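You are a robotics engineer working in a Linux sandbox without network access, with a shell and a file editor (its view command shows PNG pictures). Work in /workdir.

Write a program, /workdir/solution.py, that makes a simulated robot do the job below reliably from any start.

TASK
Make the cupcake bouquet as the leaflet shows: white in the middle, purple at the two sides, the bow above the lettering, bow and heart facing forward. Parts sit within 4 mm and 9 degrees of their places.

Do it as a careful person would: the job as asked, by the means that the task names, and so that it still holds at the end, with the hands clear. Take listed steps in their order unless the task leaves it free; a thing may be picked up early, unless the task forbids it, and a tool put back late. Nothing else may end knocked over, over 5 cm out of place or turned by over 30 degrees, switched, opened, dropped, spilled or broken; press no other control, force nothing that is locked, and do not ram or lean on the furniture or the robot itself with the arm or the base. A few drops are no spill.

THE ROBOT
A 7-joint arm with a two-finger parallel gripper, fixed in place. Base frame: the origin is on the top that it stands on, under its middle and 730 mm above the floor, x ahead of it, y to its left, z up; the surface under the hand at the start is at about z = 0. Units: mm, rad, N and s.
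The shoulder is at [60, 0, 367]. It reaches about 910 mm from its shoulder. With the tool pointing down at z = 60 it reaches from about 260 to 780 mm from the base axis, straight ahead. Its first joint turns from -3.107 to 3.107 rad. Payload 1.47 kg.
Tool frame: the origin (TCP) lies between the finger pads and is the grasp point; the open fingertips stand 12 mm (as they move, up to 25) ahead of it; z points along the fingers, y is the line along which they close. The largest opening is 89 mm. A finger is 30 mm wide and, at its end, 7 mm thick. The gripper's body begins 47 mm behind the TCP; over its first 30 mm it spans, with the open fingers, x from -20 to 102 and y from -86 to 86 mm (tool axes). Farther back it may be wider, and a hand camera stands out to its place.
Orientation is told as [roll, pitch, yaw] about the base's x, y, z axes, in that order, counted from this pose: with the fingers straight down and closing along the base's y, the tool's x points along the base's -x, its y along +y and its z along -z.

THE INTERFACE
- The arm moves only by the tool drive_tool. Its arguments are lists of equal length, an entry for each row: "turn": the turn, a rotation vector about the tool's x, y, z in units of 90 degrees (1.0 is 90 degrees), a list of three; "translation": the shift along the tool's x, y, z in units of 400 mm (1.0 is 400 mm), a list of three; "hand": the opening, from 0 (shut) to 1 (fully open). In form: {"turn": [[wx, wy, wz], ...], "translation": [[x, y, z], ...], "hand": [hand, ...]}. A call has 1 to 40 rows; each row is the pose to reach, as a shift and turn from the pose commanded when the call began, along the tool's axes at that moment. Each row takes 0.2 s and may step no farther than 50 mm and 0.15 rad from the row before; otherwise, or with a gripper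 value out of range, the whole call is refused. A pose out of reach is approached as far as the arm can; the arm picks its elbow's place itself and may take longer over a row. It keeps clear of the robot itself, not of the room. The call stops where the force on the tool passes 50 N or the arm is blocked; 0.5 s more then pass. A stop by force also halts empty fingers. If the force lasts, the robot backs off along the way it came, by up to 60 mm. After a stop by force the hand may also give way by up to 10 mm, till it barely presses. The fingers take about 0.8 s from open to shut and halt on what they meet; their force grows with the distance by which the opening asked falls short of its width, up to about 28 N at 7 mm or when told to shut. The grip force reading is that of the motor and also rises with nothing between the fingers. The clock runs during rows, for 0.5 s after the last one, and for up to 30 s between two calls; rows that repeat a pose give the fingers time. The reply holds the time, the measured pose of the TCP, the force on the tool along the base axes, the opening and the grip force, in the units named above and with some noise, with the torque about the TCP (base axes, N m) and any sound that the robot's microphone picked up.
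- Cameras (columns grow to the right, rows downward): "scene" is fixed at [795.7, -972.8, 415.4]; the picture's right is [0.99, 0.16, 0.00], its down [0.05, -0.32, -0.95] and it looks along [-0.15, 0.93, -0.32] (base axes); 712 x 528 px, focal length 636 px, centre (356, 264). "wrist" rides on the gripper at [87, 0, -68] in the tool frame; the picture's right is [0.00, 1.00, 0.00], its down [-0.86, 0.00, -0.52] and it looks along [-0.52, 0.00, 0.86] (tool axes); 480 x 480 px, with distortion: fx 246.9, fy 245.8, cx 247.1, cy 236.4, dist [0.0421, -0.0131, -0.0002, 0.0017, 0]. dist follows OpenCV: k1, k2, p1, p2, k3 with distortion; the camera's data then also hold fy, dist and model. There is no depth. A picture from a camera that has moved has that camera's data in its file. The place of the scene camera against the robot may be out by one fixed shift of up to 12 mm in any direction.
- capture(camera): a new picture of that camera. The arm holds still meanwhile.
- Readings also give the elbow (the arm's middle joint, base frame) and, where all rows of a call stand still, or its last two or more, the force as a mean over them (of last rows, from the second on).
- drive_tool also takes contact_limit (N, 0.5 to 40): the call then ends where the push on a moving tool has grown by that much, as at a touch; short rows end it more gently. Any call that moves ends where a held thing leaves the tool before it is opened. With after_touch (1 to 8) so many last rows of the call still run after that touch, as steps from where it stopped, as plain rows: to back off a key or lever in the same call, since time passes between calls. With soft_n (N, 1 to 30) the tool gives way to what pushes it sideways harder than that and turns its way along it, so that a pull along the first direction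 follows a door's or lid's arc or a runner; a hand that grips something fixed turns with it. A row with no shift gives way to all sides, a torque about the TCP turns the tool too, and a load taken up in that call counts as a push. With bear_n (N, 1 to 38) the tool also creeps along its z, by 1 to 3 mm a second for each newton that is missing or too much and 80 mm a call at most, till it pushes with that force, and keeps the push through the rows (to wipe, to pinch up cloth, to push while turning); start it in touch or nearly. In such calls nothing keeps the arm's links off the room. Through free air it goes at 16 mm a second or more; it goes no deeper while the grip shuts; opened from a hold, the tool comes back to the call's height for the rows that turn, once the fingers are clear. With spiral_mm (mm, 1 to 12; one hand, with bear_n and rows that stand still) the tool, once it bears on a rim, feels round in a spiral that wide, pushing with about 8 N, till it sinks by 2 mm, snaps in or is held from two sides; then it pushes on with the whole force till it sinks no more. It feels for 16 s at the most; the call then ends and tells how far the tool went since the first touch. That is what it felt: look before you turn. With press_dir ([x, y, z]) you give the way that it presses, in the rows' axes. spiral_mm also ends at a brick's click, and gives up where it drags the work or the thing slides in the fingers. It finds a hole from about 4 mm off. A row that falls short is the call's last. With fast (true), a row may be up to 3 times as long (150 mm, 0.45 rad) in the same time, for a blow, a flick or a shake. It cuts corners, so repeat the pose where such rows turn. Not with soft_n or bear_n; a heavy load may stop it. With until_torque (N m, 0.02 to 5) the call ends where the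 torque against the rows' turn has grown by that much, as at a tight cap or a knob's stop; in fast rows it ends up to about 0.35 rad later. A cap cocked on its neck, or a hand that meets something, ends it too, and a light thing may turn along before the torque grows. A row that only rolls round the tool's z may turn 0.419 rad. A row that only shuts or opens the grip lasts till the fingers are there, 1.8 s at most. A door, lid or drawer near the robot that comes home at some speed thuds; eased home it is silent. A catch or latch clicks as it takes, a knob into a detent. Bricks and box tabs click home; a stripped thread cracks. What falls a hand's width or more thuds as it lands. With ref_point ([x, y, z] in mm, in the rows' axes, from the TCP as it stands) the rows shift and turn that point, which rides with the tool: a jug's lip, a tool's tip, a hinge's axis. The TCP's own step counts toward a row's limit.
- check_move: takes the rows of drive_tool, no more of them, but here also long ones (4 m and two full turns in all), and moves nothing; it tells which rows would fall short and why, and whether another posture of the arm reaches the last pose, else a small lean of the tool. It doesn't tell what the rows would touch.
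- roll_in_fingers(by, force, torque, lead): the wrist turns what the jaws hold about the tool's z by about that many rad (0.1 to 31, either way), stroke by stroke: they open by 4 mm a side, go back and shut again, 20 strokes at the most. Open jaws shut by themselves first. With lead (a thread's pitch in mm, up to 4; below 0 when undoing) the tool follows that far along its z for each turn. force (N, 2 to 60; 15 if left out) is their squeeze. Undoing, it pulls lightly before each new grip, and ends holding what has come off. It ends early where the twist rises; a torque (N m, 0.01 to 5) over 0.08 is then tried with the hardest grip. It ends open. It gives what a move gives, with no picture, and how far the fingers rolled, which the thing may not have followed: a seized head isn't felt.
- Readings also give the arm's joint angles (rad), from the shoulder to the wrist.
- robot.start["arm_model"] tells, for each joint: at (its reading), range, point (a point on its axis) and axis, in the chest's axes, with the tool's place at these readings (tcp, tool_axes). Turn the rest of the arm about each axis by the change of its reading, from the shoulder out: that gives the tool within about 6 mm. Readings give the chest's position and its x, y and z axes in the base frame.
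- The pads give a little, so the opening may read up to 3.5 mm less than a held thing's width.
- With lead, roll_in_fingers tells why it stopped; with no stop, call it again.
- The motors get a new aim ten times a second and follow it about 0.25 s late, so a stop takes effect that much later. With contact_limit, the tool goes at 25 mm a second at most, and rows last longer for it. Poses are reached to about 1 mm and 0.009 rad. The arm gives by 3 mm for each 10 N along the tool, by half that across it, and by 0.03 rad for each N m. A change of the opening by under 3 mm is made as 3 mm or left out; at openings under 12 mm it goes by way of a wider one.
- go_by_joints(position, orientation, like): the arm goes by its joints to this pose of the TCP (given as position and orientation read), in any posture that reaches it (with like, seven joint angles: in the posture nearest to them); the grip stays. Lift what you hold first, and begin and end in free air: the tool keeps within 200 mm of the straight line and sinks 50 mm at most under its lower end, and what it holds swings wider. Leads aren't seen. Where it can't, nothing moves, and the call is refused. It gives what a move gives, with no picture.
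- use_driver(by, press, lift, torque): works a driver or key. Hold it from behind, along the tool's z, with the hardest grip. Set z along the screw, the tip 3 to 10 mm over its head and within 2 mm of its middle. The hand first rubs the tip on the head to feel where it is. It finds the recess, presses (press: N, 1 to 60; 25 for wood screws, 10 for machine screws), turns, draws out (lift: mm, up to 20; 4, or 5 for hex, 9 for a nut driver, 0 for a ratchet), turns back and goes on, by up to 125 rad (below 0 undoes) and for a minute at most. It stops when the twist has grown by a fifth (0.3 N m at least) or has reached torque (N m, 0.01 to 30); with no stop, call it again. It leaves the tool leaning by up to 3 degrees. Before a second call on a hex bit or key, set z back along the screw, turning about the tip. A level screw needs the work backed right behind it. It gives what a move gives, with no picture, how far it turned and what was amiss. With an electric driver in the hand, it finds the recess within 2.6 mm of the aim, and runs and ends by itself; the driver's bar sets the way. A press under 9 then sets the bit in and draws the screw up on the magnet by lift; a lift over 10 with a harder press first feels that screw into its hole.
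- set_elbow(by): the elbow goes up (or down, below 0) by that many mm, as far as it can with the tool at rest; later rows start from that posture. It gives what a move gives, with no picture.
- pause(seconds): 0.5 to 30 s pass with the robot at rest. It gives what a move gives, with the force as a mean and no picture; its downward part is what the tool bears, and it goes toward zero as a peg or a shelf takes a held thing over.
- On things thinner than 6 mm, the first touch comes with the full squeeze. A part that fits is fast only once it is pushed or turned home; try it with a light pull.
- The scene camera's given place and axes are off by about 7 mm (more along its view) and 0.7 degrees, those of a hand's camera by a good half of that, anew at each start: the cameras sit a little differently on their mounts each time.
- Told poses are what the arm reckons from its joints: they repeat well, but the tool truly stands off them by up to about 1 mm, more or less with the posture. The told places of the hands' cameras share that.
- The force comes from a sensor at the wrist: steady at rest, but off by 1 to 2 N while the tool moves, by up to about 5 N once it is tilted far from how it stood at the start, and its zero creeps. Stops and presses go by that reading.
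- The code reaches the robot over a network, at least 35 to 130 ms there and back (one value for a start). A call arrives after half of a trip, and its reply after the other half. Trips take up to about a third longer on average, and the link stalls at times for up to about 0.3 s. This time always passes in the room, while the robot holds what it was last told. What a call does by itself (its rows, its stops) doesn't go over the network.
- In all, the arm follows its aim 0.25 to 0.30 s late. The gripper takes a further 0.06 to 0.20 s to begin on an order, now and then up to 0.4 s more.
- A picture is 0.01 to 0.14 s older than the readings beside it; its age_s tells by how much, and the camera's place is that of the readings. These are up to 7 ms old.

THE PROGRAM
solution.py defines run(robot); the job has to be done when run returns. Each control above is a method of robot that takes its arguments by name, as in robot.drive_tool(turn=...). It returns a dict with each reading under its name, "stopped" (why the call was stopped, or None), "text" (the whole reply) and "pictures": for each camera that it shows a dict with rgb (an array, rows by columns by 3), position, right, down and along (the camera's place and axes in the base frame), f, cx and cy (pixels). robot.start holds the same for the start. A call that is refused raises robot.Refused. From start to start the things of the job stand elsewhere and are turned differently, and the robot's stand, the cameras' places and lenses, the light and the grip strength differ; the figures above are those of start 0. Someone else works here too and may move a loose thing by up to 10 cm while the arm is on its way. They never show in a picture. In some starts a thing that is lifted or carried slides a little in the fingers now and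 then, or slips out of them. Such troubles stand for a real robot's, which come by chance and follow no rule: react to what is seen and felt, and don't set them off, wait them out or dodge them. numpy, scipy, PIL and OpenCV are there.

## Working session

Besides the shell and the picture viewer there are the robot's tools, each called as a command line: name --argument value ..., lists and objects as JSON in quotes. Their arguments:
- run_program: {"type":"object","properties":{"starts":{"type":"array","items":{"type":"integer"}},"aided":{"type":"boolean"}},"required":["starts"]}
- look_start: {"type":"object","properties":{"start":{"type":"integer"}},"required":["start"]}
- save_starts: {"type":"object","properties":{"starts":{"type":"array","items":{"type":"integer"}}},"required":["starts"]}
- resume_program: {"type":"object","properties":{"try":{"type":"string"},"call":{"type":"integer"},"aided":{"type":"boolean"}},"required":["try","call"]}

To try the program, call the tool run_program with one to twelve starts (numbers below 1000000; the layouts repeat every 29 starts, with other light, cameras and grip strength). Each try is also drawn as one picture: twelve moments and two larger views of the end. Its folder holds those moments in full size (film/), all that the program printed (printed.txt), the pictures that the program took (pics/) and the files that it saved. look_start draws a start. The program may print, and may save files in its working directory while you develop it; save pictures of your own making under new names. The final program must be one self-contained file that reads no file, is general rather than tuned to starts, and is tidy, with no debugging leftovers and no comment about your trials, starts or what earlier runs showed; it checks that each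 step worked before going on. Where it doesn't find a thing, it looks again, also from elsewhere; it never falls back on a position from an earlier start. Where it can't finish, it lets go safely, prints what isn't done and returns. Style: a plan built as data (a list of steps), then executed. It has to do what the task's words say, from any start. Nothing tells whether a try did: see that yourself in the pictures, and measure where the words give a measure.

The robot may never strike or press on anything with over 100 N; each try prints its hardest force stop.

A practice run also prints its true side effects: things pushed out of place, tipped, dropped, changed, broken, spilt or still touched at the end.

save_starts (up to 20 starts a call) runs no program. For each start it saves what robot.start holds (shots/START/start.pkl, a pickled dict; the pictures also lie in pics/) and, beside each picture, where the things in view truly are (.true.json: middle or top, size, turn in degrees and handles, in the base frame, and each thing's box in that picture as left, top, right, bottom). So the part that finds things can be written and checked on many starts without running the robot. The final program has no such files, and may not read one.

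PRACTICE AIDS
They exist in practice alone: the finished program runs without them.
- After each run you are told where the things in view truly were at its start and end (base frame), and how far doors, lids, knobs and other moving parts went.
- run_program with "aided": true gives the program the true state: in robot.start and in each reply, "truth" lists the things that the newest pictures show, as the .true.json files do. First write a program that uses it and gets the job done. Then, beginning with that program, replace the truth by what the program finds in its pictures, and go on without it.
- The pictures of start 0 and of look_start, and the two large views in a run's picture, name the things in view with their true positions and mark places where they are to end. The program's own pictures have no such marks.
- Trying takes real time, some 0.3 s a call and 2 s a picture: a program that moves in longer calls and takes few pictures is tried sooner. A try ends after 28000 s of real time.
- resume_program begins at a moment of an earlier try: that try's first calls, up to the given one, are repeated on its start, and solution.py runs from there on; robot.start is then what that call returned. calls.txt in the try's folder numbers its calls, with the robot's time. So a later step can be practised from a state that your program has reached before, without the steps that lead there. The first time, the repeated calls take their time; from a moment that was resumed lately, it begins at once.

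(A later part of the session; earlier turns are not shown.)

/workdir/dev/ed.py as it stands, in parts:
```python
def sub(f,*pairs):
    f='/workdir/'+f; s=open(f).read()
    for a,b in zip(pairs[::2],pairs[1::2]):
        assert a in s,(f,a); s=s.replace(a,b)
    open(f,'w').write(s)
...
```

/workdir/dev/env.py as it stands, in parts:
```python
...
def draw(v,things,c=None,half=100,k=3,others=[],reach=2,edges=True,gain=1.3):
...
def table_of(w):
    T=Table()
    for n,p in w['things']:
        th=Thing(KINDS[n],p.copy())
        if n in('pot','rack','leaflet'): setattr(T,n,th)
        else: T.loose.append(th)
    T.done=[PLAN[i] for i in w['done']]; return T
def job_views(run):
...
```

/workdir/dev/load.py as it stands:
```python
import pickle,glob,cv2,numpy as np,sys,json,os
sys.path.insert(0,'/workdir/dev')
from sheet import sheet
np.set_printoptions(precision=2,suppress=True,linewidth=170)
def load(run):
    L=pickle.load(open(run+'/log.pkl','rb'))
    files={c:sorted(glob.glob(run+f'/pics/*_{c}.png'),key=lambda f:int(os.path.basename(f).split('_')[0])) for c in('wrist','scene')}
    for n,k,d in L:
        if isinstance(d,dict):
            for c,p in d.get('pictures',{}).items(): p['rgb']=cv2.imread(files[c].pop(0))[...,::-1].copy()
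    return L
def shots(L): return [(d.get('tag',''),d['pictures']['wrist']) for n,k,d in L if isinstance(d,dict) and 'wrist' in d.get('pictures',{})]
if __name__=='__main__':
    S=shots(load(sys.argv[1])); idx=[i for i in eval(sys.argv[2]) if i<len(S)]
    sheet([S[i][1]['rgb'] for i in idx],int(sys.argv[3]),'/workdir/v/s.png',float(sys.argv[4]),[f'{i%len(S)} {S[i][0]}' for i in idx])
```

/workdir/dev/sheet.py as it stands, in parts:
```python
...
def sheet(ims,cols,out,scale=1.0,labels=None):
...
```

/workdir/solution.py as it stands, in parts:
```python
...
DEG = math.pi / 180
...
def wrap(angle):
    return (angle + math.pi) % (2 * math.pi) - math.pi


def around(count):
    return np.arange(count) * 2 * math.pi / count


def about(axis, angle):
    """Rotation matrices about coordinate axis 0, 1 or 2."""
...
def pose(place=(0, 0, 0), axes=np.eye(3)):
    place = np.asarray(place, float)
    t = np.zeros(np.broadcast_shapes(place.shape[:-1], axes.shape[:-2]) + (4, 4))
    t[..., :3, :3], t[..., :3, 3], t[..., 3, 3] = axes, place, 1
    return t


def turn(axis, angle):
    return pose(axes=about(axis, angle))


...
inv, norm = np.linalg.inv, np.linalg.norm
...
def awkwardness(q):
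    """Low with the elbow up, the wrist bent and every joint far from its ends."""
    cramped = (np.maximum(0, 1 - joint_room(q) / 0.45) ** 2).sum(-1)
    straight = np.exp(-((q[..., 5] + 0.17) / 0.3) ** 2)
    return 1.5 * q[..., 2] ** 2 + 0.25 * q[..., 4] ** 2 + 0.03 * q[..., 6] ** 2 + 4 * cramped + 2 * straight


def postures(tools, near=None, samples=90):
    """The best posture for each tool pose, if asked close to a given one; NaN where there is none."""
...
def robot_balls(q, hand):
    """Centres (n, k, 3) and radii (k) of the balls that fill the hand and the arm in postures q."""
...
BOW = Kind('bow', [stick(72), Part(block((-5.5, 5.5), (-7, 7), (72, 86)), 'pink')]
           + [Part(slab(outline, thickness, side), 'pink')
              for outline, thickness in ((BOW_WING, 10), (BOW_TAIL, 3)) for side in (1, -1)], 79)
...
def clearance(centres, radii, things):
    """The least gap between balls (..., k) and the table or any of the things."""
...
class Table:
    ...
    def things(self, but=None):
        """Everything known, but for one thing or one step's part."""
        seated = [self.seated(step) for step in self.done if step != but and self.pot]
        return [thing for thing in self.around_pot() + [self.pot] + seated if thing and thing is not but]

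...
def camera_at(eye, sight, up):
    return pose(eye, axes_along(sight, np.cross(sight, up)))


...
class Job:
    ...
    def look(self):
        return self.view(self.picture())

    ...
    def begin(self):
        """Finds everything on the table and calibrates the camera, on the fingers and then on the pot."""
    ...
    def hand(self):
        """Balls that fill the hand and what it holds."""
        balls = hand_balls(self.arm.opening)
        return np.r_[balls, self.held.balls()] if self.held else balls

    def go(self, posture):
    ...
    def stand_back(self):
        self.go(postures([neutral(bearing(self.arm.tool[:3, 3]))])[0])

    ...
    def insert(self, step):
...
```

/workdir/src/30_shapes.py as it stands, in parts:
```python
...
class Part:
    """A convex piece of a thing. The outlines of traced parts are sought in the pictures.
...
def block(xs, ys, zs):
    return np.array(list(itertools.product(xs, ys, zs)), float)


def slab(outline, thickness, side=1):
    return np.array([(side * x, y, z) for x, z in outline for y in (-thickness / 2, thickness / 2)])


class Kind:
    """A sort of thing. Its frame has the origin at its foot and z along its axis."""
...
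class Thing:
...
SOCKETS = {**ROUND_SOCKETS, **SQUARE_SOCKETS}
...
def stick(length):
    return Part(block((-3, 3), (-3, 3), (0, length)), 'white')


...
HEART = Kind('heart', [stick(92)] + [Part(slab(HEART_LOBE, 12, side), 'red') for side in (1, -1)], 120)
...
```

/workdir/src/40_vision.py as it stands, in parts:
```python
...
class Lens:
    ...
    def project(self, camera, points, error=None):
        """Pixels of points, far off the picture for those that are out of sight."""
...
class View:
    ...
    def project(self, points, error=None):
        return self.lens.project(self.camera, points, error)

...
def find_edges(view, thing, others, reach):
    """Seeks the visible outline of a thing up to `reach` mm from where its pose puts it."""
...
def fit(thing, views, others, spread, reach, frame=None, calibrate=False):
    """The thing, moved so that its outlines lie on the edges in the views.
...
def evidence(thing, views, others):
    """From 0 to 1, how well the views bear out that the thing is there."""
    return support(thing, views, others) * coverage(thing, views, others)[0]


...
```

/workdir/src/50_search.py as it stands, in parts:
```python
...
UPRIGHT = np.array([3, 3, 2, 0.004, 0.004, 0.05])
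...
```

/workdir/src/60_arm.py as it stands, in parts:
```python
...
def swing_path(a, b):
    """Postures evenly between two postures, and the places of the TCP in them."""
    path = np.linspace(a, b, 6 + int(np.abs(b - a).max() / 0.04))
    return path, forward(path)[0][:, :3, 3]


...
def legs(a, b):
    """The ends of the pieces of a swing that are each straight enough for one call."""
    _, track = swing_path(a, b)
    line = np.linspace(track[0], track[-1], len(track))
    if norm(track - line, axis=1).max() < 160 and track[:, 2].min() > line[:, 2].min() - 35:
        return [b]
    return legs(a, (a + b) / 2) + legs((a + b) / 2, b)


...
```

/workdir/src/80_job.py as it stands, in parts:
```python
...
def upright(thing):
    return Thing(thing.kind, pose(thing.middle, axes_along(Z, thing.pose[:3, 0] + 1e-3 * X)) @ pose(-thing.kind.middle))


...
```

```bash
cd /workdir && cat > dev/r4.py <<'E'
from env import *
np.set_printoptions(precision=2,suppress=True,linewidth=200)
ok=[];free=[]
for run in sorted(glob.glob('runs/0[123]*')):
    try: L=pickle.load(open(run+'/log.pkl','rb'))
    except Exception: continue
    held=None; seen=set()
    for i,(n,k,d) in enumerate(L):
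        if n=='go_by_joints' and 'like' in k:
            b=np.array(k['like'])
            if isinstance(d,dict): (ok if held else free).append(np.abs(np.array(d['joint angles'])-q))
            elif abs(b-q)[4]<1.0 and tuple(b.round(1)) not in seen: seen.add(tuple(b.round(1))); print(run,i,held,op,gf,q,b,b-q)
        if isinstance(d,dict) and 'joint angles' in d: q=np.array(d['joint angles']); op=d['opening']; gf=d['grip_force']
        if isinstance(d,dict) and 'world' in d: held=d['world']['held'] and d['world']['held'][0]
print(np.sort(ok,0)[-6:]); print(np.sort(free,0)[-6:])
E
python dev/r4.py
```

```text
runs/017_start11 294 None 41.9 0.0 [-1.33 -0.54 -0.08  2.63 -0.06  0.86  0.05] [-1.32 -0.63 -0.05  2.63  0.16  1.24 -2.09] [ 0.01 -0.09  0.03 -0.    0.22  0.38 -2.14]
runs/017_start11 296 None 41.9 0.1 [-1.32 -0.59 -0.08  2.48 -0.06  1.05  0.06] [-1.38 -0.66 -0.01  2.47  0.17  1.42 -2.09] [-0.06 -0.06  0.08 -0.01  0.23  0.37 -2.14]
runs/017_start11 297 None 41.9 0.1 [-1.32 -0.59 -0.08  2.48 -0.06  1.05  0.06] [-1.3  -0.64 -0.07  2.26  0.14  1.6  -2.02] [ 0.02 -0.05  0.02 -0.22  0.2   0.55 -2.08]
runs/017_start20 393 None 41.6 0.0 [-0.95 -0.43 -0.15  2.46 -0.02  1.4  -2.33] [-1.42 -0.71  0.03  2.67 -0.16  1.27  2.09] [-0.47 -0.28  0.18  0.21 -0.15 -0.13  4.42]
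runs/017_start20 395 None 41.6 0.0 [-1.31 -0.2   0.19  1.93  0.04  1.41 -0.04] [-1.37 -0.73 -0.01  2.51 -0.18  1.45  2.09] [-0.06 -0.52 -0.2   0.58 -0.21  0.04  2.12]
[[1.23 1.24 0.47 1.68 0.95 1.08 4.3 ]
 [1.28 1.41 0.52 1.68 0.96 1.16 4.3 ]
 [1.42 1.41 0.56 1.69 1.   1.18 4.31]
 [1.48 1.41 0.56 1.7  1.18 1.19 4.31]
 [1.54 1.46 0.57 1.74 1.18 1.23 4.31]
 [1.6  1.9  0.79 1.78 1.19 1.47 4.31]]
[[1.47 1.04 0.88 1.31 0.97 1.02 4.56]
 [1.56 1.08 0.97 1.33 1.07 1.1  4.57]
 [1.63 1.2  1.22 1.76 1.08 1.1  4.57]
 [1.63 1.26 1.25 1.77 1.09 1.18 4.57]
 [1.63 1.3  1.54 1.84 1.45 1.33 4.58]
 [1.74 1.46 1.61 1.96 2.07 1.43 4.81]]
```

```bash
cd /workdir && cat dev/ed.py dev/build.sh && python - <<'E'
import sys; sys.path.insert(0,'dev')
from ed import *
sub('src/60_arm.py','''    """The ends of the pieces of a swing that are each straight enough for one call."""
    _, track = swing_path(a, b)
    line = np.linspace(track[0], track[-1], len(track))
    if norm(track - line, axis=1).max() < 160 and track[:, 2].min() > line[:, 2].min() - 35:
        return [b]
''','''    """The ends of the pieces of a swing that are each straight enough, and roll the arm little enough, for one call."""
    _, track = swing_path(a, b)
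    line = np.linspace(track[0], track[-1], len(track))
    straight = norm(track - line, axis=1).max() < 160 and track[:, 2].min() > line[:, 2].min() - 35
    if straight and np.abs(b - a)[[2, 4]].max() < 0.75:
        return [b]
''')
E
cat > dev/mkz.sh <<'E'
#!/bin/sh
# dev build with an extra snippet appended before the wrapper
cd /workdir; cat src/*.py "$1" dev/wrap.py > solution.py; python -c "import ast;ast.parse(open('solution.py').read())"
E
chmod +x dev/mkz.sh
cat > v/x_bow.py <<'E'

def run(robot):
    job = Job(robot); job.begin()
    for kind in (BOW,):
        t=[t for t in job.table.loose if t.kind is kind][0]
        yaw=math.atan2(t.pose[1,0],t.pose[0,0])
        for side,slant in ((90,75),(90,40),(45,60),(0,60),(0,5),(-90,75),(-90,40),(-135,60),(180,50)):
            sight=about(2,yaw+side*DEG)@about(1,math.pi-slant*DEG)@Z
            tools=np.array([camera_at(t.middle-sight*(100+back),sight,Z)@turn(2,r)@turn(0,p) for back in (0,25,50) for r in around(12) for p in (0,-.3,.3)])@inv(job.mount)
            q=postures(tools); ok=np.isfinite(q[:,0]); tools,q=tools[ok],q[ok]
            if not len(q): continue
            cost=awkwardness(q)+norm((tools@job.mount)[:,:3,3]-t.middle,axis=1)/10+5*(np.einsum('nji,nj->ni',(tools@job.mount)[:,:3,:3],t.middle-(tools@job.mount)[:,:3,3])[:,1]>-5)
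            cost[clearance(*robot_balls(q,job.hand()),job.table.things())<20]=np.inf
            print(side,slant,cost.min(),file=_LOG)
            if cost.min()<25:
                with contextlib.suppress(NoWay):
                    job.go(q[cost.argmin()]); job.look()
    job.stand_back()
E
dev/mkz.sh v/x_bow.py
```

```text
def sub(f,*pairs):
    f='/workdir/'+f; s=open(f).read()
    for a,b in zip(pairs[::2],pairs[1::2]):
        assert a in s,(f,a); s=s.replace(a,b)
    open(f,'w').write(s)
def between(f,a,b,new):
    f='/workdir/'+f; s=open(f).read(); i=s.index(a); j=s.index(b,i) if b else len(s); open(f,'w').write(s[:i]+new+s[j:])
#!/bin/sh
cd /workdir
if [ "$1" = final ]; then cat src/*.py | grep -v 'file=_LOG' > solution.py; else cat src/*.py dev/wrap.py > solution.py; fi
python3 -m py_compile solution.py && rm -rf __pycache__; wc -l solution.py
```

run_program --starts '[13,5]' --aided true

```text
start 13: the program ran to its end; ended at 89 s after 58 calls; force stops 0; side effects: none; picture: runs/030_start13/film.png
truly, at the start (base frame, mm): bouquet pot middle [355.0, -318.0, 59.0], turned 101.0 degrees; green stem cup middle [680.0, -64.0, 19.0], turned 159.0 degrees; green stem cup middle [658.0, -134.0, 16.0], turned 120.0 degrees; green stem cup middle [636.0, -391.0, 19.0], turned -72.0 degrees; green stem cup middle [570.0, -181.0, 29.0], turned -180.0 degrees; green stem cup middle [500.0, -181.0, 29.0], turned -180.0 degrees; green stem cup middle [451.0, -485.0, 19.0], turned 45.0 degrees; green stem cup middle [612.0, -255.0, 23.0], turned -95.0 degrees; white rose cupcake middle [89.0, -254.0, 28.0], turned 78.0 degrees; purple rose cupcake middle [5.0, -311.0, 28.0], turned 125.0 degrees; pink rose cupcake middle [326.0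, -108.0, 24.0], turned -157.0 degrees; pink rose cupcake middle [-48.0, -224.0, 28.0], turned -141.0 degrees; purple rose cupcake middle [147.0, -360.0, 28.0], turned -66.0 degrees; pink rose cupcake middle [21.0, -239.0, 28.0], turned -47.0 degrees; pink rose cupcake middle [73.0, -326.0, 28.0], turned 0.0 degrees; pink bow pick middle [710.0, -255.0, 55.0], turned -180.0 degrees
truly, at the end (base frame, mm): bouquet pot middle [355.0, -318.0, 59.0], turned 101.0 degrees; green stem cup middle [680.0, -64.0, 19.0], turned 159.0 degrees; green stem cup middle [658.0, -134.0, 16.0], turned 120.0 degrees; green stem cup middle [636.0, -391.0, 19.0], turned -72.0 degrees; green stem cup middle [570.0, -181.0, 29.0], turned -180.0 degrees; green stem cup middle [500.0, -181.0, 29.0], turned -180.0 degrees; green stem cup middle [451.0, -485.0, 19.0], turned 45.0 degrees; green stem cup middle [612.0, -255.0, 23.0], turned -95.0 degrees; white rose cupcake middle [89.0, -254.0, 28.0], turned 78.0 degrees; purple rose cupcake middle [5.0, -311.0, 28.0], turned 125.0 degrees; pink rose cupcake middle [326.0, -108.0, 24.0], turned -157.0 degrees; pink rose cupcake middle [-48.0, -224.0, 28.0], turned -141.0 degrees; purple rose cupcake middle [147.0, -360.0, 28.0], turned -66.0 degrees; pink rose cupcake middle [21.0, -239.0, 28.0], turned -47.0 degrees; pink rose cupcake middle [73.0, -326.0, 28.0], turned 0.0 degrees; pink bow pick middle [710.0, -255.0, 55.0], turned -180.0 degrees

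start 5: the program ran to its end; ended at 100 s after 60 calls; force stops 0; side effects: none; picture: runs/030_start5/film.png
truly, at the start (base frame, mm): bouquet pot middle [355.0, -272.0, 59.0], turned -176.0 degrees; green stem cup middle [710.0, -181.0, 29.0], turned -180.0 degrees; green stem cup middle [640.0, -181.0, 29.0], turned -180.0 degrees; green stem cup middle [531.0, -426.0, 19.0], turned -64.0 degrees; green stem cup middle [570.0, -181.0, 29.0], turned -180.0 degrees; green stem cup middle [475.0, -62.0, 19.0], turned -159.0 degrees; green stem cup middle [473.0, -238.0, 20.0], turned -105.0 degrees; green stem cup middle [570.0, -255.0, 29.0], turned -180.0 degrees; white rose cupcake middle [101.0, -250.0, 28.0], turned 115.0 degrees; purple rose cupcake middle [69.0, -347.0, 28.0], turned 162.0 degrees; pink rose cupcake middle [344.0, -114.0, 24.0], turned 72.0 degrees; pink rose cupcake middle [-26.0, -309.0, 28.0], turned -104.0 degrees; purple rose cupcake middle [196.0, -288.0, 28.0], turned -57.0 degrees; pink rose cupcake middle [37.0, -280.0, 28.0], turned -10.0 degrees; pink rose cupcake middle [132.0, -317.0, 28.0], turned 37.0 degrees; pink bow pick middle [710.0, -255.0, 55.0], turned -180.0 degrees
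truly, at the end (base frame, mm): bouquet pot middle [355.0, -272.0, 59.0], turned -176.0 degrees; green stem cup middle [710.0, -181.0, 29.0], turned -180.0 degrees; green stem cup middle [640.0, -181.0, 29.0], turned -180.0 degrees; green stem cup middle [531.0, -426.0, 19.0], turned -64.0 degrees; green stem cup middle [570.0, -181.0, 29.0], turned -180.0 degrees; green stem cup middle [475.0, -62.0, 19.0], turned -159.0 degrees; green stem cup middle [473.0, -238.0, 20.0], turned -105.0 degrees; green stem cup middle [570.0, -255.0, 29.0], turned -180.0 degrees; white rose cupcake middle [101.0, -250.0, 28.0], turned 115.0 degrees; purple rose cupcake middle [69.0, -347.0, 28.0], turned 162.0 degrees; pink rose cupcake middle [344.0, -114.0, 24.0], turned 72.0 degrees; pink rose cupcake middle [-26.0, -309.0, 28.0], turned -104.0 degrees; purple rose cupcake middle [196.0, -288.0, 28.0], turned -57.0 degrees; pink rose cupcake middle [37.0, -280.0, 28.0], turned -10.0 degrees; pink rose cupcake middle [132.0, -317.0, 28.0], turned 37.0 degrees; pink bow pick middle [710.0, -255.0, 55.0], turned -180.0 degrees
```

```bash
cd /workdir && tail -12 runs/030_start13/dev.txt | cut -c1-150; cat > dev/b1.py <<'E'
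from env import *
ims=[];lab=[]
for run in ('runs/030_start13','runs/030_start5'):
    G=job_views(run); ids=[i for i,t in G.all.items() if i>35 and 'begin' not in t]
    V=[G(i) for i in ids]; T=table_of(V[0].world); b=[t for t in T.loose if t.kind is BOW][0]
    tr=[t for v in V for t in v.truth if 'bow' in t['name']][0]; print(tr)
    oth=T.things(but=b)
    f=fit(upright(b),V,oth,UPRIGHT,4); print(f.pose[:3,3],[round(evidence(f,[v],oth),2) for v in V])
    for i,v in zip(ids,V):
        d=norm(v.eye-f.middle); half=int(40*247/d)
        ims.append(cv2.resize(draw(v,[f],half=half,k=220/half,edges=False,gain=1.1,others=oth),(440,440))); lab.append(f'{run[-2:]} {i} {d:.0f}')
sheet(ims[:12],4,'v/s.png',1,lab)
E
python dev/b1.py
```

```text
c32 p15 inspect_pot [] -> [V V V] (0.4s)
c32 p15 begin [] -> None (19.2s)
90 75 10.542636660395416
90 40 10.148868227194304
45 60 10.628477573959595
0 60 inf
0 5 10.01320404842267
-90 75 15.298366828827671
-90 40 10.06733947176316
-135 60 10.406278814168173
180 50 10.214791447226355
real 125 cpu 20 calls 59 pics 24
{'name': 'pink bow pick', 'centre': [710.0, -255.0, 55.0], 'size': [56.0, 14.0, 93.0], 'yaw': -180.0, 'tilt': 0, 'foot_top_z': [8.0, 101.0]}
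[ 709.83 -254.67    6.12] [np.float64(0.44), np.float64(0.35), np.float64(0.57), np.float64(0.33), np.float64(0.42), np.float64(0.38), np.float64(0.37)]
{'name': 'pink bow pick', 'centre': [710.0, -255.0, 55.0], 'size': [56.0, 14.0, 93.0], 'yaw': -180.0, 'tilt': 0, 'foot_top_z': [8.0, 101.0]}
[ 710.42 -255.18    5.7 ] [np.float64(0.32), np.float64(0.4), np.float64(0.41), np.float64(0.4), np.float64(0.55), np.float64(0.46), np.float64(0.44), np.float64(0.4), np.float64(0.42)]
```

View /workdir/v/s.png

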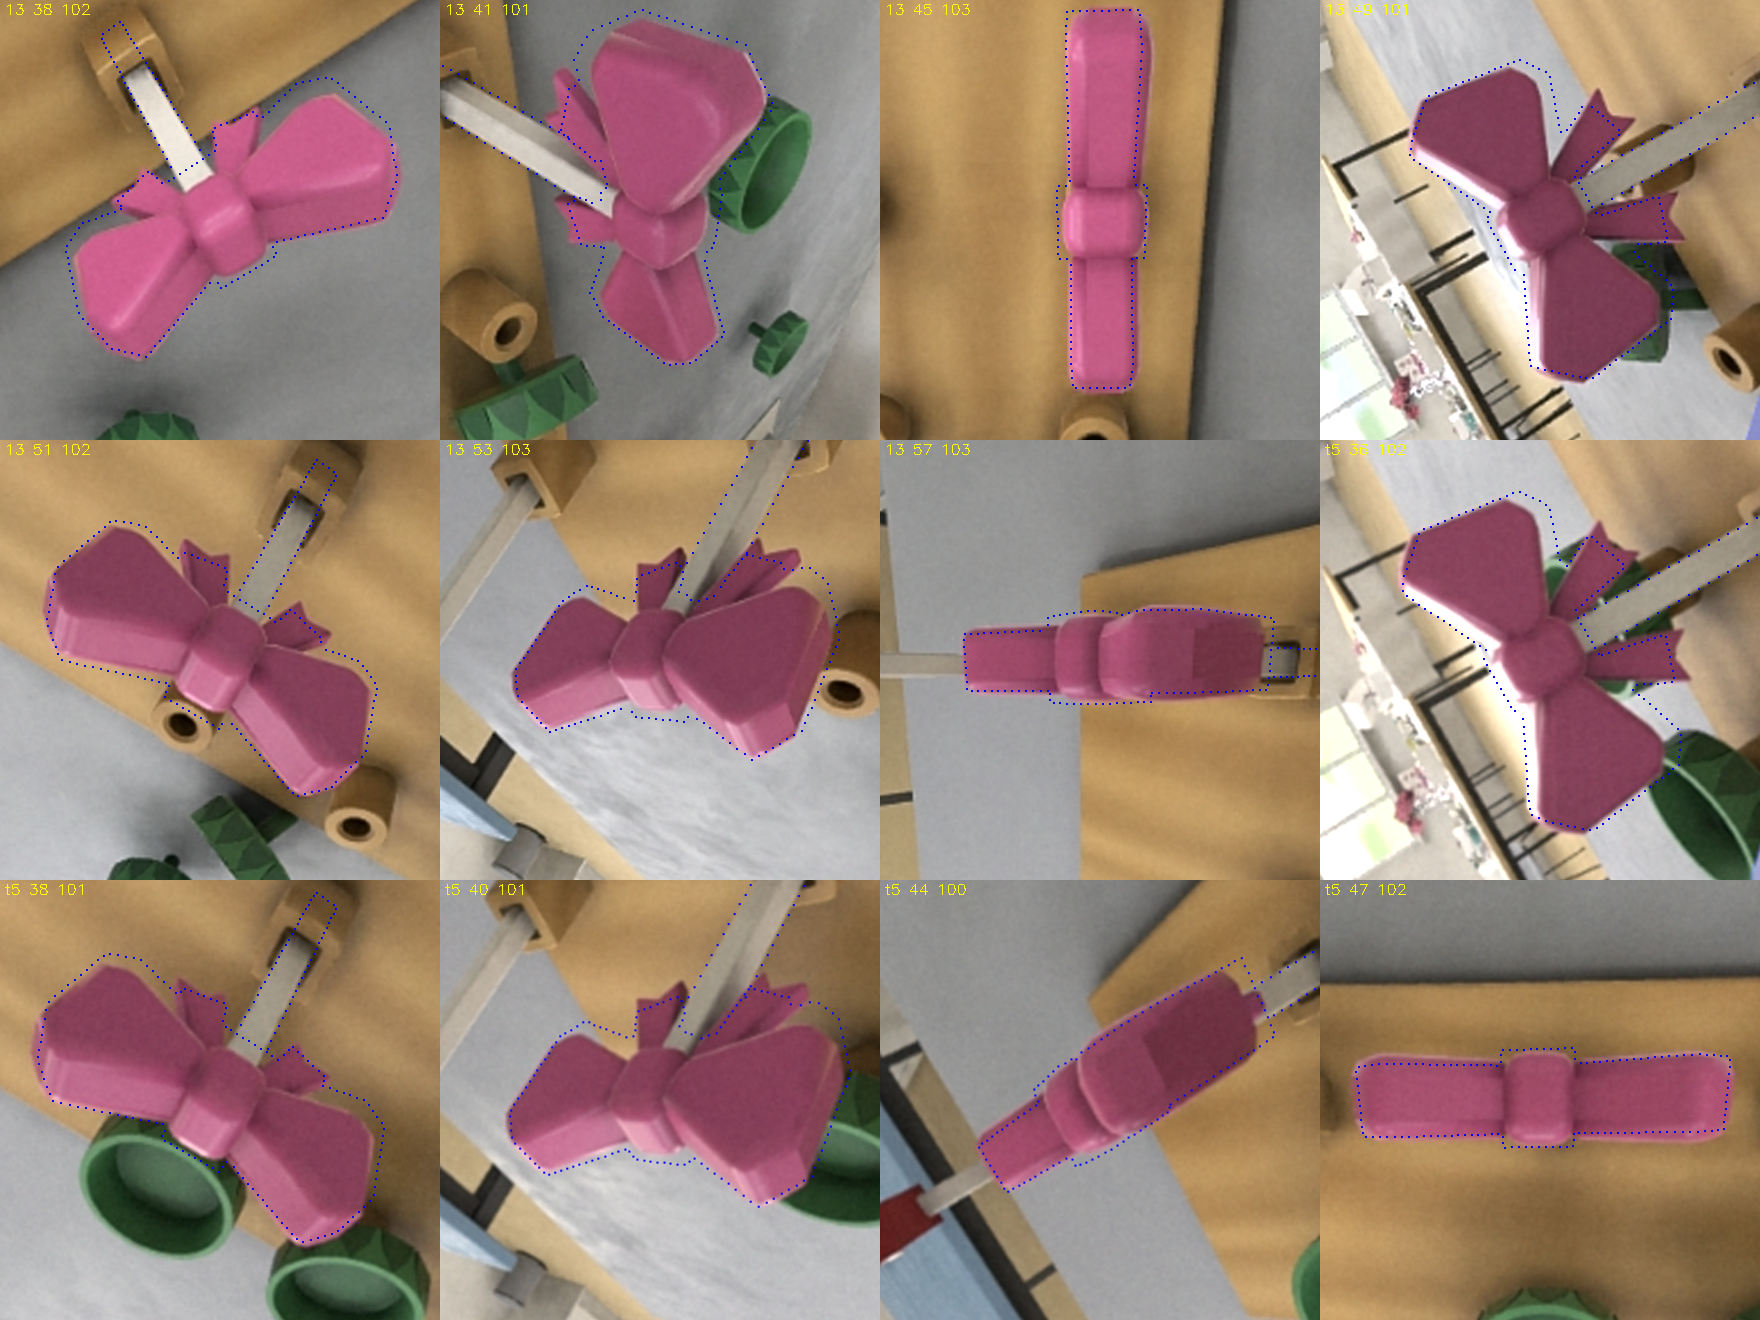

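```bash
cd /workdir && cat > dev/b2.py <<'E'
from env import *
from scipy.optimize import least_squares
D=[]
for run in ('runs/030_start13','runs/030_start5'):
    G=job_views(run); ids=[i for i,t in G.all.items() if i>35 and 'begin' not in t]
    D.append([G(i) for i in ids])
def mk(p):
    wing=np.reshape(p[:12],(6,2)); th,bev=p[12:14]; kw,kt,k0,k1,kb=p[14:19]; tail=np.reshape(p[19:27],(4,2)); tt=p[27]
    c=wing.mean(0)
    W=lambda s: np.r_[slab(wing,th-2*bev,s),slab(c+(wing-c)*(1-bev/12),th,s)]
    K=np.r_[block((-kw,kw),(-kt+kb,kt-kb),(k0+kb,k1-kb)),block((-kw+kb,kw-kb),(-kt,kt),(k0+kb,k1-kb)),block((-kw+kb,kw-kb),(-kt+kb,kt-kb),(k0,k1))]
    return [K,W(1),W(-1),slab(tail,tt,1),slab(tail,tt,-1)]
p=np.array([4,76, 22,68, 28,72, 28,88, 22,93, 4,84, 10.5,1, 6,7,73,87,2, 2,73, 7,55, 14,58, 7,74, 3.])
p0=p.copy(); off=np.zeros((2,3))
def kind(p): return Kind('bow',[stick(73)]+[Part(x,'pink') for x in mk(p)],80)
for it,reach in enumerate((4,3,3,2,2,1.5,1.5,1,1)):
    K=kind(p); obs=[]
    for r,V in enumerate(D):
        th=Thing(K,pose(np.array([710,-255,8])+off[r]))
        for v in V:
            for j in range(1,6):
                for a,pt in enumerate(K.parts): pt.traced=(a==j)
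                e=find_edges(v,th,[],reach)
                if e.found.any(): obs.append((r,v,j-1,e.normals[e.found],e.pixels[e.found]))
    def res(x):
        P=mk(x[:28]); o=x[28:].reshape(2,3); out=[]
        for r,v,j,n,px in obs:
            u=v.project(P[j]+(710,-255,8)+o[r]); out.append((u@n.T).max(0)-(px*n).sum(1))
        return np.r_[np.concatenate(out),(x[:28]-p0)*.3,(o*(1,1,30)).ravel()]
    s=least_squares(res,np.r_[p,off.ravel()],loss='soft_l1',f_scale=.7,diff_step=None,max_nfev=8); p=s.x[:28]; off=s.x[28:].reshape(2,3)
    print(it,np.median(abs(s.fun)).round(2),p.round(1).tolist(),off.round(1).tolist())
K=kind(p); ims=[]
for r,V in enumerate(D):
    f=Thing(K,pose(np.array([710,-255,8])+off[r])); print([float(round(evidence(f,[v],[]),2)) for v in V])
    for v in V:
        d=norm(v.eye-f.middle); half=int(40*247/d); ims.append(cv2.resize(draw(v,[f],half=half,k=220/half,edges=False,gain=1.1),(440,440)))
sheet([ims[i] for i in (0,1,2,3,5,6,7,10)],4,'v/s.png',1,['']*8)
E
python dev/b2.py
```

```text
0 0.86 [3.3, 74.6, 22.6, 67.5, 27.0, 71.0, 27.4, 88.1, 20.9, 88.4, 3.4, 82.1, 11.3, 2.0, 5.6, 6.6, 71.6, 84.5, 2.1, 1.7, 72.9, 7.4, 54.7, 14.8, 56.9, 6.6, 73.8, 3.4] [[-0.2, 0.1, -0.4], [0.3, 0.0, -0.6]]
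1 0.79 [3.3, 75.2, 22.3, 66.6, 26.7, 70.4, 27.0, 88.8, 22.4, 89.7, 3.4, 82.1, 11.4, 1.9, 5.3, 6.7, 71.7, 84.0, 1.8, 1.7, 72.9, 6.9, 54.4, 15.7, 55.8, 5.7, 73.4, 2.6] [[-0.3, 0.1, -0.3], [0.3, -0.0, -0.4]]
2 0.75 [3.3, 75.7, 21.4, 66.1, 26.7, 70.0, 26.9, 88.6, 22.7, 90.1, 3.5, 82.1, 11.4, 1.9, 5.2, 6.7, 71.4, 83.6, 1.7, 1.7, 72.9, 6.7, 54.4, 16.3, 55.2, 5.7, 73.4, 2.8] [[-0.2, 0.1, -0.0], [0.3, -0.0, -0.1]]
3 0.75 [3.1, 75.3, 21.5, 65.9, 26.8, 70.0, 26.9, 88.5, 22.8, 90.3, 3.4, 82.3, 11.4, 1.9, 5.3, 6.7, 71.4, 83.6, 1.7, 1.7, 72.9, 6.6, 54.4, 16.4, 55.1, 5.7, 73.4, 2.8] [[-0.2, 0.1, 0.0], [0.3, -0.0, -0.0]]
4 0.72 [2.9, 75.0, 21.6, 65.9, 26.8, 69.9, 26.9, 88.4, 22.8, 90.4, 3.4, 82.3, 11.4, 1.9, 5.3, 6.7, 71.4, 83.6, 1.7, 1.7, 72.9, 6.5, 54.3, 16.4, 55.1, 5.7, 73.4, 2.8] [[-0.2, 0.1, -0.0], [0.3, -0.0, -0.0]]
5 0.68 [2.8, 74.8, 21.7, 65.8, 26.9, 70.0, 27.0, 88.3, 22.8, 90.5, 3.3, 82.4, 11.4, 2.0, 5.3, 6.6, 71.3, 83.7, 1.8, 1.7, 72.9, 6.4, 54.4, 16.4, 55.1, 5.7, 73.4, 2.8] [[-0.2, 0.1, 0.0], [0.3, -0.0, -0.0]]
6 0.67 [2.8, 74.7, 21.8, 65.8, 26.9, 70.0, 27.0, 88.2, 22.8, 90.6, 3.3, 82.4, 11.4, 2.0, 5.3, 6.7, 71.2, 83.7, 1.8, 1.7, 72.9, 6.4, 54.5, 16.4, 55.0, 5.7, 73.4, 2.9] [[-0.2, 0.1, 0.0], [0.3, -0.0, -0.0]]
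7 0.62 [2.7, 74.5, 21.8, 65.7, 26.9, 69.9, 27.1, 88.1, 22.8, 90.7, 3.3, 82.4, 11.4, 2.1, 5.3, 6.7, 71.2, 83.8, 1.9, 1.7, 72.9, 6.3, 54.5, 16.4, 55.1, 5.7, 73.4, 2.9] [[-0.3, 0.1, 0.0], [0.3, -0.0, -0.0]]
8 0.62 [2.8, 74.5, 21.8, 65.6, 26.9, 69.9, 27.1, 88.0, 22.7, 90.8, 3.3, 82.4, 11.4, 2.1, 5.3, 6.7, 71.2, 83.8, 1.9, 1.7, 72.9, 6.3, 54.5, 16.4, 55.1, 5.7, 73.4, 2.8] [[-0.2, 0.1, 0.0], [0.3, -0.0, -0.0]]
[0.67, 0.58, 0.92, 0.63, 0.74, 0.62, 0.57]
[0.59, 0.62, 0.63, 0.58, 0.9, 0.8, 0.78, 0.66, 0.02]
```

View /workdir/v/s.png

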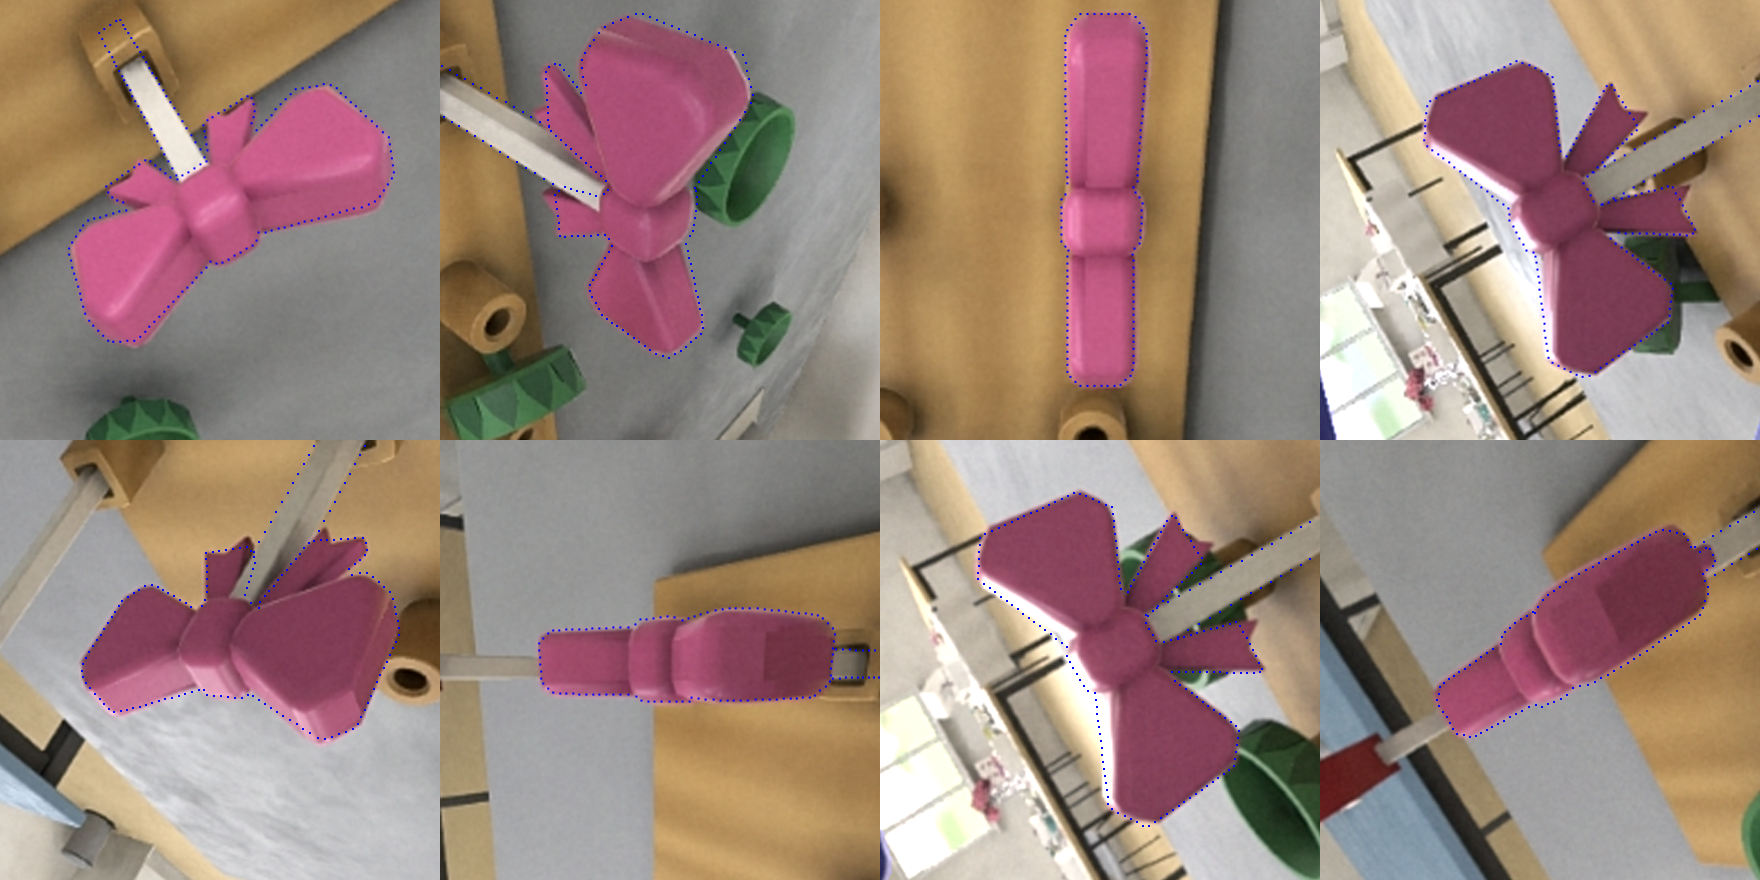

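```bash
cd /workdir && cat > v/x_bow.py <<'E'

def run(robot):
    job = Job(robot); job.begin()
    h=[t for t in job.table.loose if t.kind is HEART][0]
    for T,mid,sides in ((h.pose,h.middle,((90,75),(90,40),(45,60),(0,5),(-90,75),(-90,40),(-135,60),(180,50))),
        *[(job.table.pot.pose@SOCKETS[s],(job.table.pot.pose@SOCKETS[s])[:3,3],((-90,35),(-90,5),(-30,40),(-150,40))) for s in ('back','front')]):
        yaw=math.atan2(T[1,0],T[0,0])
        for side,slant in sides:
            sight=about(2,yaw+side*DEG)@about(1,math.pi-slant*DEG)@Z
            tools=np.array([camera_at(mid-sight*(100+back),sight,Z)@turn(2,r)@turn(0,p) for back in (0,25,50) for r in around(12) for p in (0,-.3,.3,-.55,.55)])@inv(job.mount)
            q=postures(tools); ok=np.isfinite(q[:,0]); tools,q=tools[ok],q[ok]
            if not len(q): continue
            cost=awkwardness(q)+norm((tools@job.mount)[:,:3,3]-mid,axis=1)/10+5*(np.einsum('nji,nj->ni',(tools@job.mount)[:,:3,:3],mid-(tools@job.mount)[:,:3,3])[:,1]>-5)
            cost[clearance(*robot_balls(q,job.hand()),job.table.things())<15]=np.inf
            print(side,slant,cost.min(),file=_LOG)
            if cost.min()<25:
                with contextlib.suppress(NoWay):
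                    job.go(q[cost.argmin()]); job.look()
    job.stand_back()
E
dev/mkz.sh v/x_bow.py
```

```text
(no output)
```

run_program --starts '[13,5]' --aided true

```text
start 13: the program ran to its end; ended at 111 s after 72 calls; force stops 0; side effects: none; picture: runs/031_start13/film.png
truly, at the start (base frame, mm): bouquet pot middle [355.0, -318.0, 59.0], turned 101.0 degrees; green stem cup middle [680.0, -64.0, 19.0], turned 159.0 degrees; green stem cup middle [658.0, -134.0, 16.0], turned 120.0 degrees; green stem cup middle [636.0, -391.0, 19.0], turned -72.0 degrees; green stem cup middle [570.0, -181.0, 29.0], turned -180.0 degrees; green stem cup middle [500.0, -181.0, 29.0], turned -180.0 degrees; green stem cup middle [451.0, -485.0, 19.0], turned 45.0 degrees; green stem cup middle [612.0, -255.0, 23.0], turned -95.0 degrees; white rose cupcake middle [89.0, -254.0, 28.0], turned 78.0 degrees; purple rose cupcake middle [5.0, -311.0, 28.0], turned 125.0 degrees; pink rose cupcake middle [326.0, -108.0, 24.0], turned -157.0 degrees; pink rose cupcake middle [-48.0, -224.0, 28.0], turned -141.0 degrees; purple rose cupcake middle [147.0, -360.0, 28.0], turned -66.0 degrees; pink rose cupcake middle [21.0, -239.0, 28.0], turned -47.0 degrees; pink rose cupcake middle [73.0, -326.0, 28.0], turned 0.0 degrees; pink bow pick middle [710.0, -255.0, 55.0], turned -180.0 degrees
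truly, at the end (base frame, mm): bouquet pot middle [355.0, -318.0, 59.0], turned 101.0 degrees; green stem cup middle [680.0, -64.0, 19.0], turned 159.0 degrees; green stem cup middle [658.0, -134.0, 16.0], turned 120.0 degrees; green stem cup middle [636.0, -391.0, 19.0], turned -72.0 degrees; green stem cup middle [570.0, -181.0, 29.0], turned -180.0 degrees; green stem cup middle [500.0, -181.0, 29.0], turned -180.0 degrees; green stem cup middle [451.0, -485.0, 19.0], turned 45.0 degrees; green stem cup middle [612.0, -255.0, 23.0], turned -95.0 degrees; white rose cupcake middle [89.0, -254.0, 28.0], turned 78.0 degrees; purple rose cupcake middle [5.0, -311.0, 28.0], turned 125.0 degrees; pink rose cupcake middle [326.0, -108.0, 24.0], turned -157.0 degrees; pink rose cupcake middle [-48.0, -224.0, 28.0], turned -141.0 degrees; purple rose cupcake middle [147.0, -360.0, 28.0], turned -66.0 degrees; pink rose cupcake middle [21.0, -239.0, 28.0], turned -47.0 degrees; pink rose cupcake middle [73.0, -326.0, 28.0], turned 0.0 degrees; pink bow pick middle [710.0, -255.0, 55.0], turned -180.0 degrees

start 5: the program ran to its end; ended at 124 s after 74 calls; force stops 0; side effects: none; picture: runs/031_start5/film.png
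truly, at the start (base frame, mm): bouquet pot middle [355.0, -272.0, 59.0], turned -176.0 degrees; green stem cup middle [710.0, -181.0, 29.0], turned -180.0 degrees; green stem cup middle [640.0, -181.0, 29.0], turned -180.0 degrees; green stem cup middle [531.0, -426.0, 19.0], turned -64.0 degrees; green stem cup middle [570.0, -181.0, 29.0], turned -180.0 degrees; green stem cup middle [475.0, -62.0, 19.0], turned -159.0 degrees; green stem cup middle [473.0, -238.0, 20.0], turned -105.0 degrees; green stem cup middle [570.0, -255.0, 29.0], turned -180.0 degrees; white rose cupcake middle [101.0, -250.0, 28.0], turned 115.0 degrees; purple rose cupcake middle [69.0, -347.0, 28.0], turned 162.0 degrees; pink rose cupcake middle [344.0, -114.0, 24.0], turned 72.0 degrees; pink rose cupcake middle [-26.0, -309.0, 28.0], turned -104.0 degrees; purple rose cupcake middle [196.0, -288.0, 28.0], turned -57.0 degrees; pink rose cupcake middle [37.0, -280.0, 28.0], turned -10.0 degrees; pink rose cupcake middle [132.0, -317.0, 28.0], turned 37.0 degrees; pink bow pick middle [710.0, -255.0, 55.0], turned -180.0 degrees
truly, at the end (base frame, mm): bouquet pot middle [355.0, -272.0, 59.0], turned -176.0 degrees; green stem cup middle [710.0, -181.0, 29.0], turned -180.0 degrees; green stem cup middle [640.0, -181.0, 29.0], turned -180.0 degrees; green stem cup middle [531.0, -426.0, 19.0], turned -64.0 degrees; green stem cup middle [570.0, -181.0, 29.0], turned -180.0 degrees; green stem cup middle [475.0, -62.0, 19.0], turned -159.0 degrees; green stem cup middle [473.0, -238.0, 20.0], turned -105.0 degrees; green stem cup middle [570.0, -255.0, 29.0], turned -180.0 degrees; white rose cupcake middle [101.0, -250.0, 28.0], turned 115.0 degrees; purple rose cupcake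 middle [69.0, -347.0, 28.0], turned 162.0 degrees; pink rose cupcake middle [344.0, -114.0, 24.0], turned 72.0 degrees; pink rose cupcake middle [-26.0, -309.0, 28.0], turned -104.0 degrees; purple rose cupcake middle [196.0, -288.0, 28.0], turned -57.0 degrees; pink rose cupcake middle [37.0, -280.0, 28.0], turned -10.0 degrees; pink rose cupcake middle [132.0, -317.0, 28.0], turned 37.0 degrees; pink bow pick middle [710.0, -255.0, 55.0], turned -180.0 degrees
```

```bash
cd /workdir && cat > dev/b3.py <<'E'
from env import *
ims=[];lab=[];im2=[];lab2=[]
for run in ('runs/031_start13','runs/031_start5'):
    G=job_views(run); ids=[i for i,t in G.all.items() if i>30 and 'begin' not in t]
    V=[G(i) for i in ids]; T=table_of(V[0].world); b=[t for t in T.loose if t.kind is HEART][0]
    print([t for v in V for t in v.truth if 'heart' in t['name']][:1])
    f=Thing(HEART,pose((785,-255,8)))
    for i,v in zip(ids,V):
        d=norm(v.eye-f.middle); half=int(40*247/d)
        if d<170: ims.append(cv2.resize(draw(v,[f],half=half,k=220/half,edges=False,gain=1.1),(400,400))); lab.append(f'{run[-2:]} {i} {d:.0f}')
        else:
            c=min([(T.pot.pose@SOCKETS[s])[:3,3] for s in ('back','front')],key=lambda c:norm(c-v.eye)); d=norm(c-v.eye); half=int(16*247/d)
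            im2.append(cv2.resize(draw(v,[T.pot],c=c,half=half,k=220/half,edges=False,gain=2),(400,400))); lab2.append(f'{run[-2:]} {i} {d:.0f}')
sheet(ims[:8]+im2[:8],4,'v/s.png',1,lab[:8]+lab2[:8])
E
python dev/b3.py
```

```text
[]
[]
```

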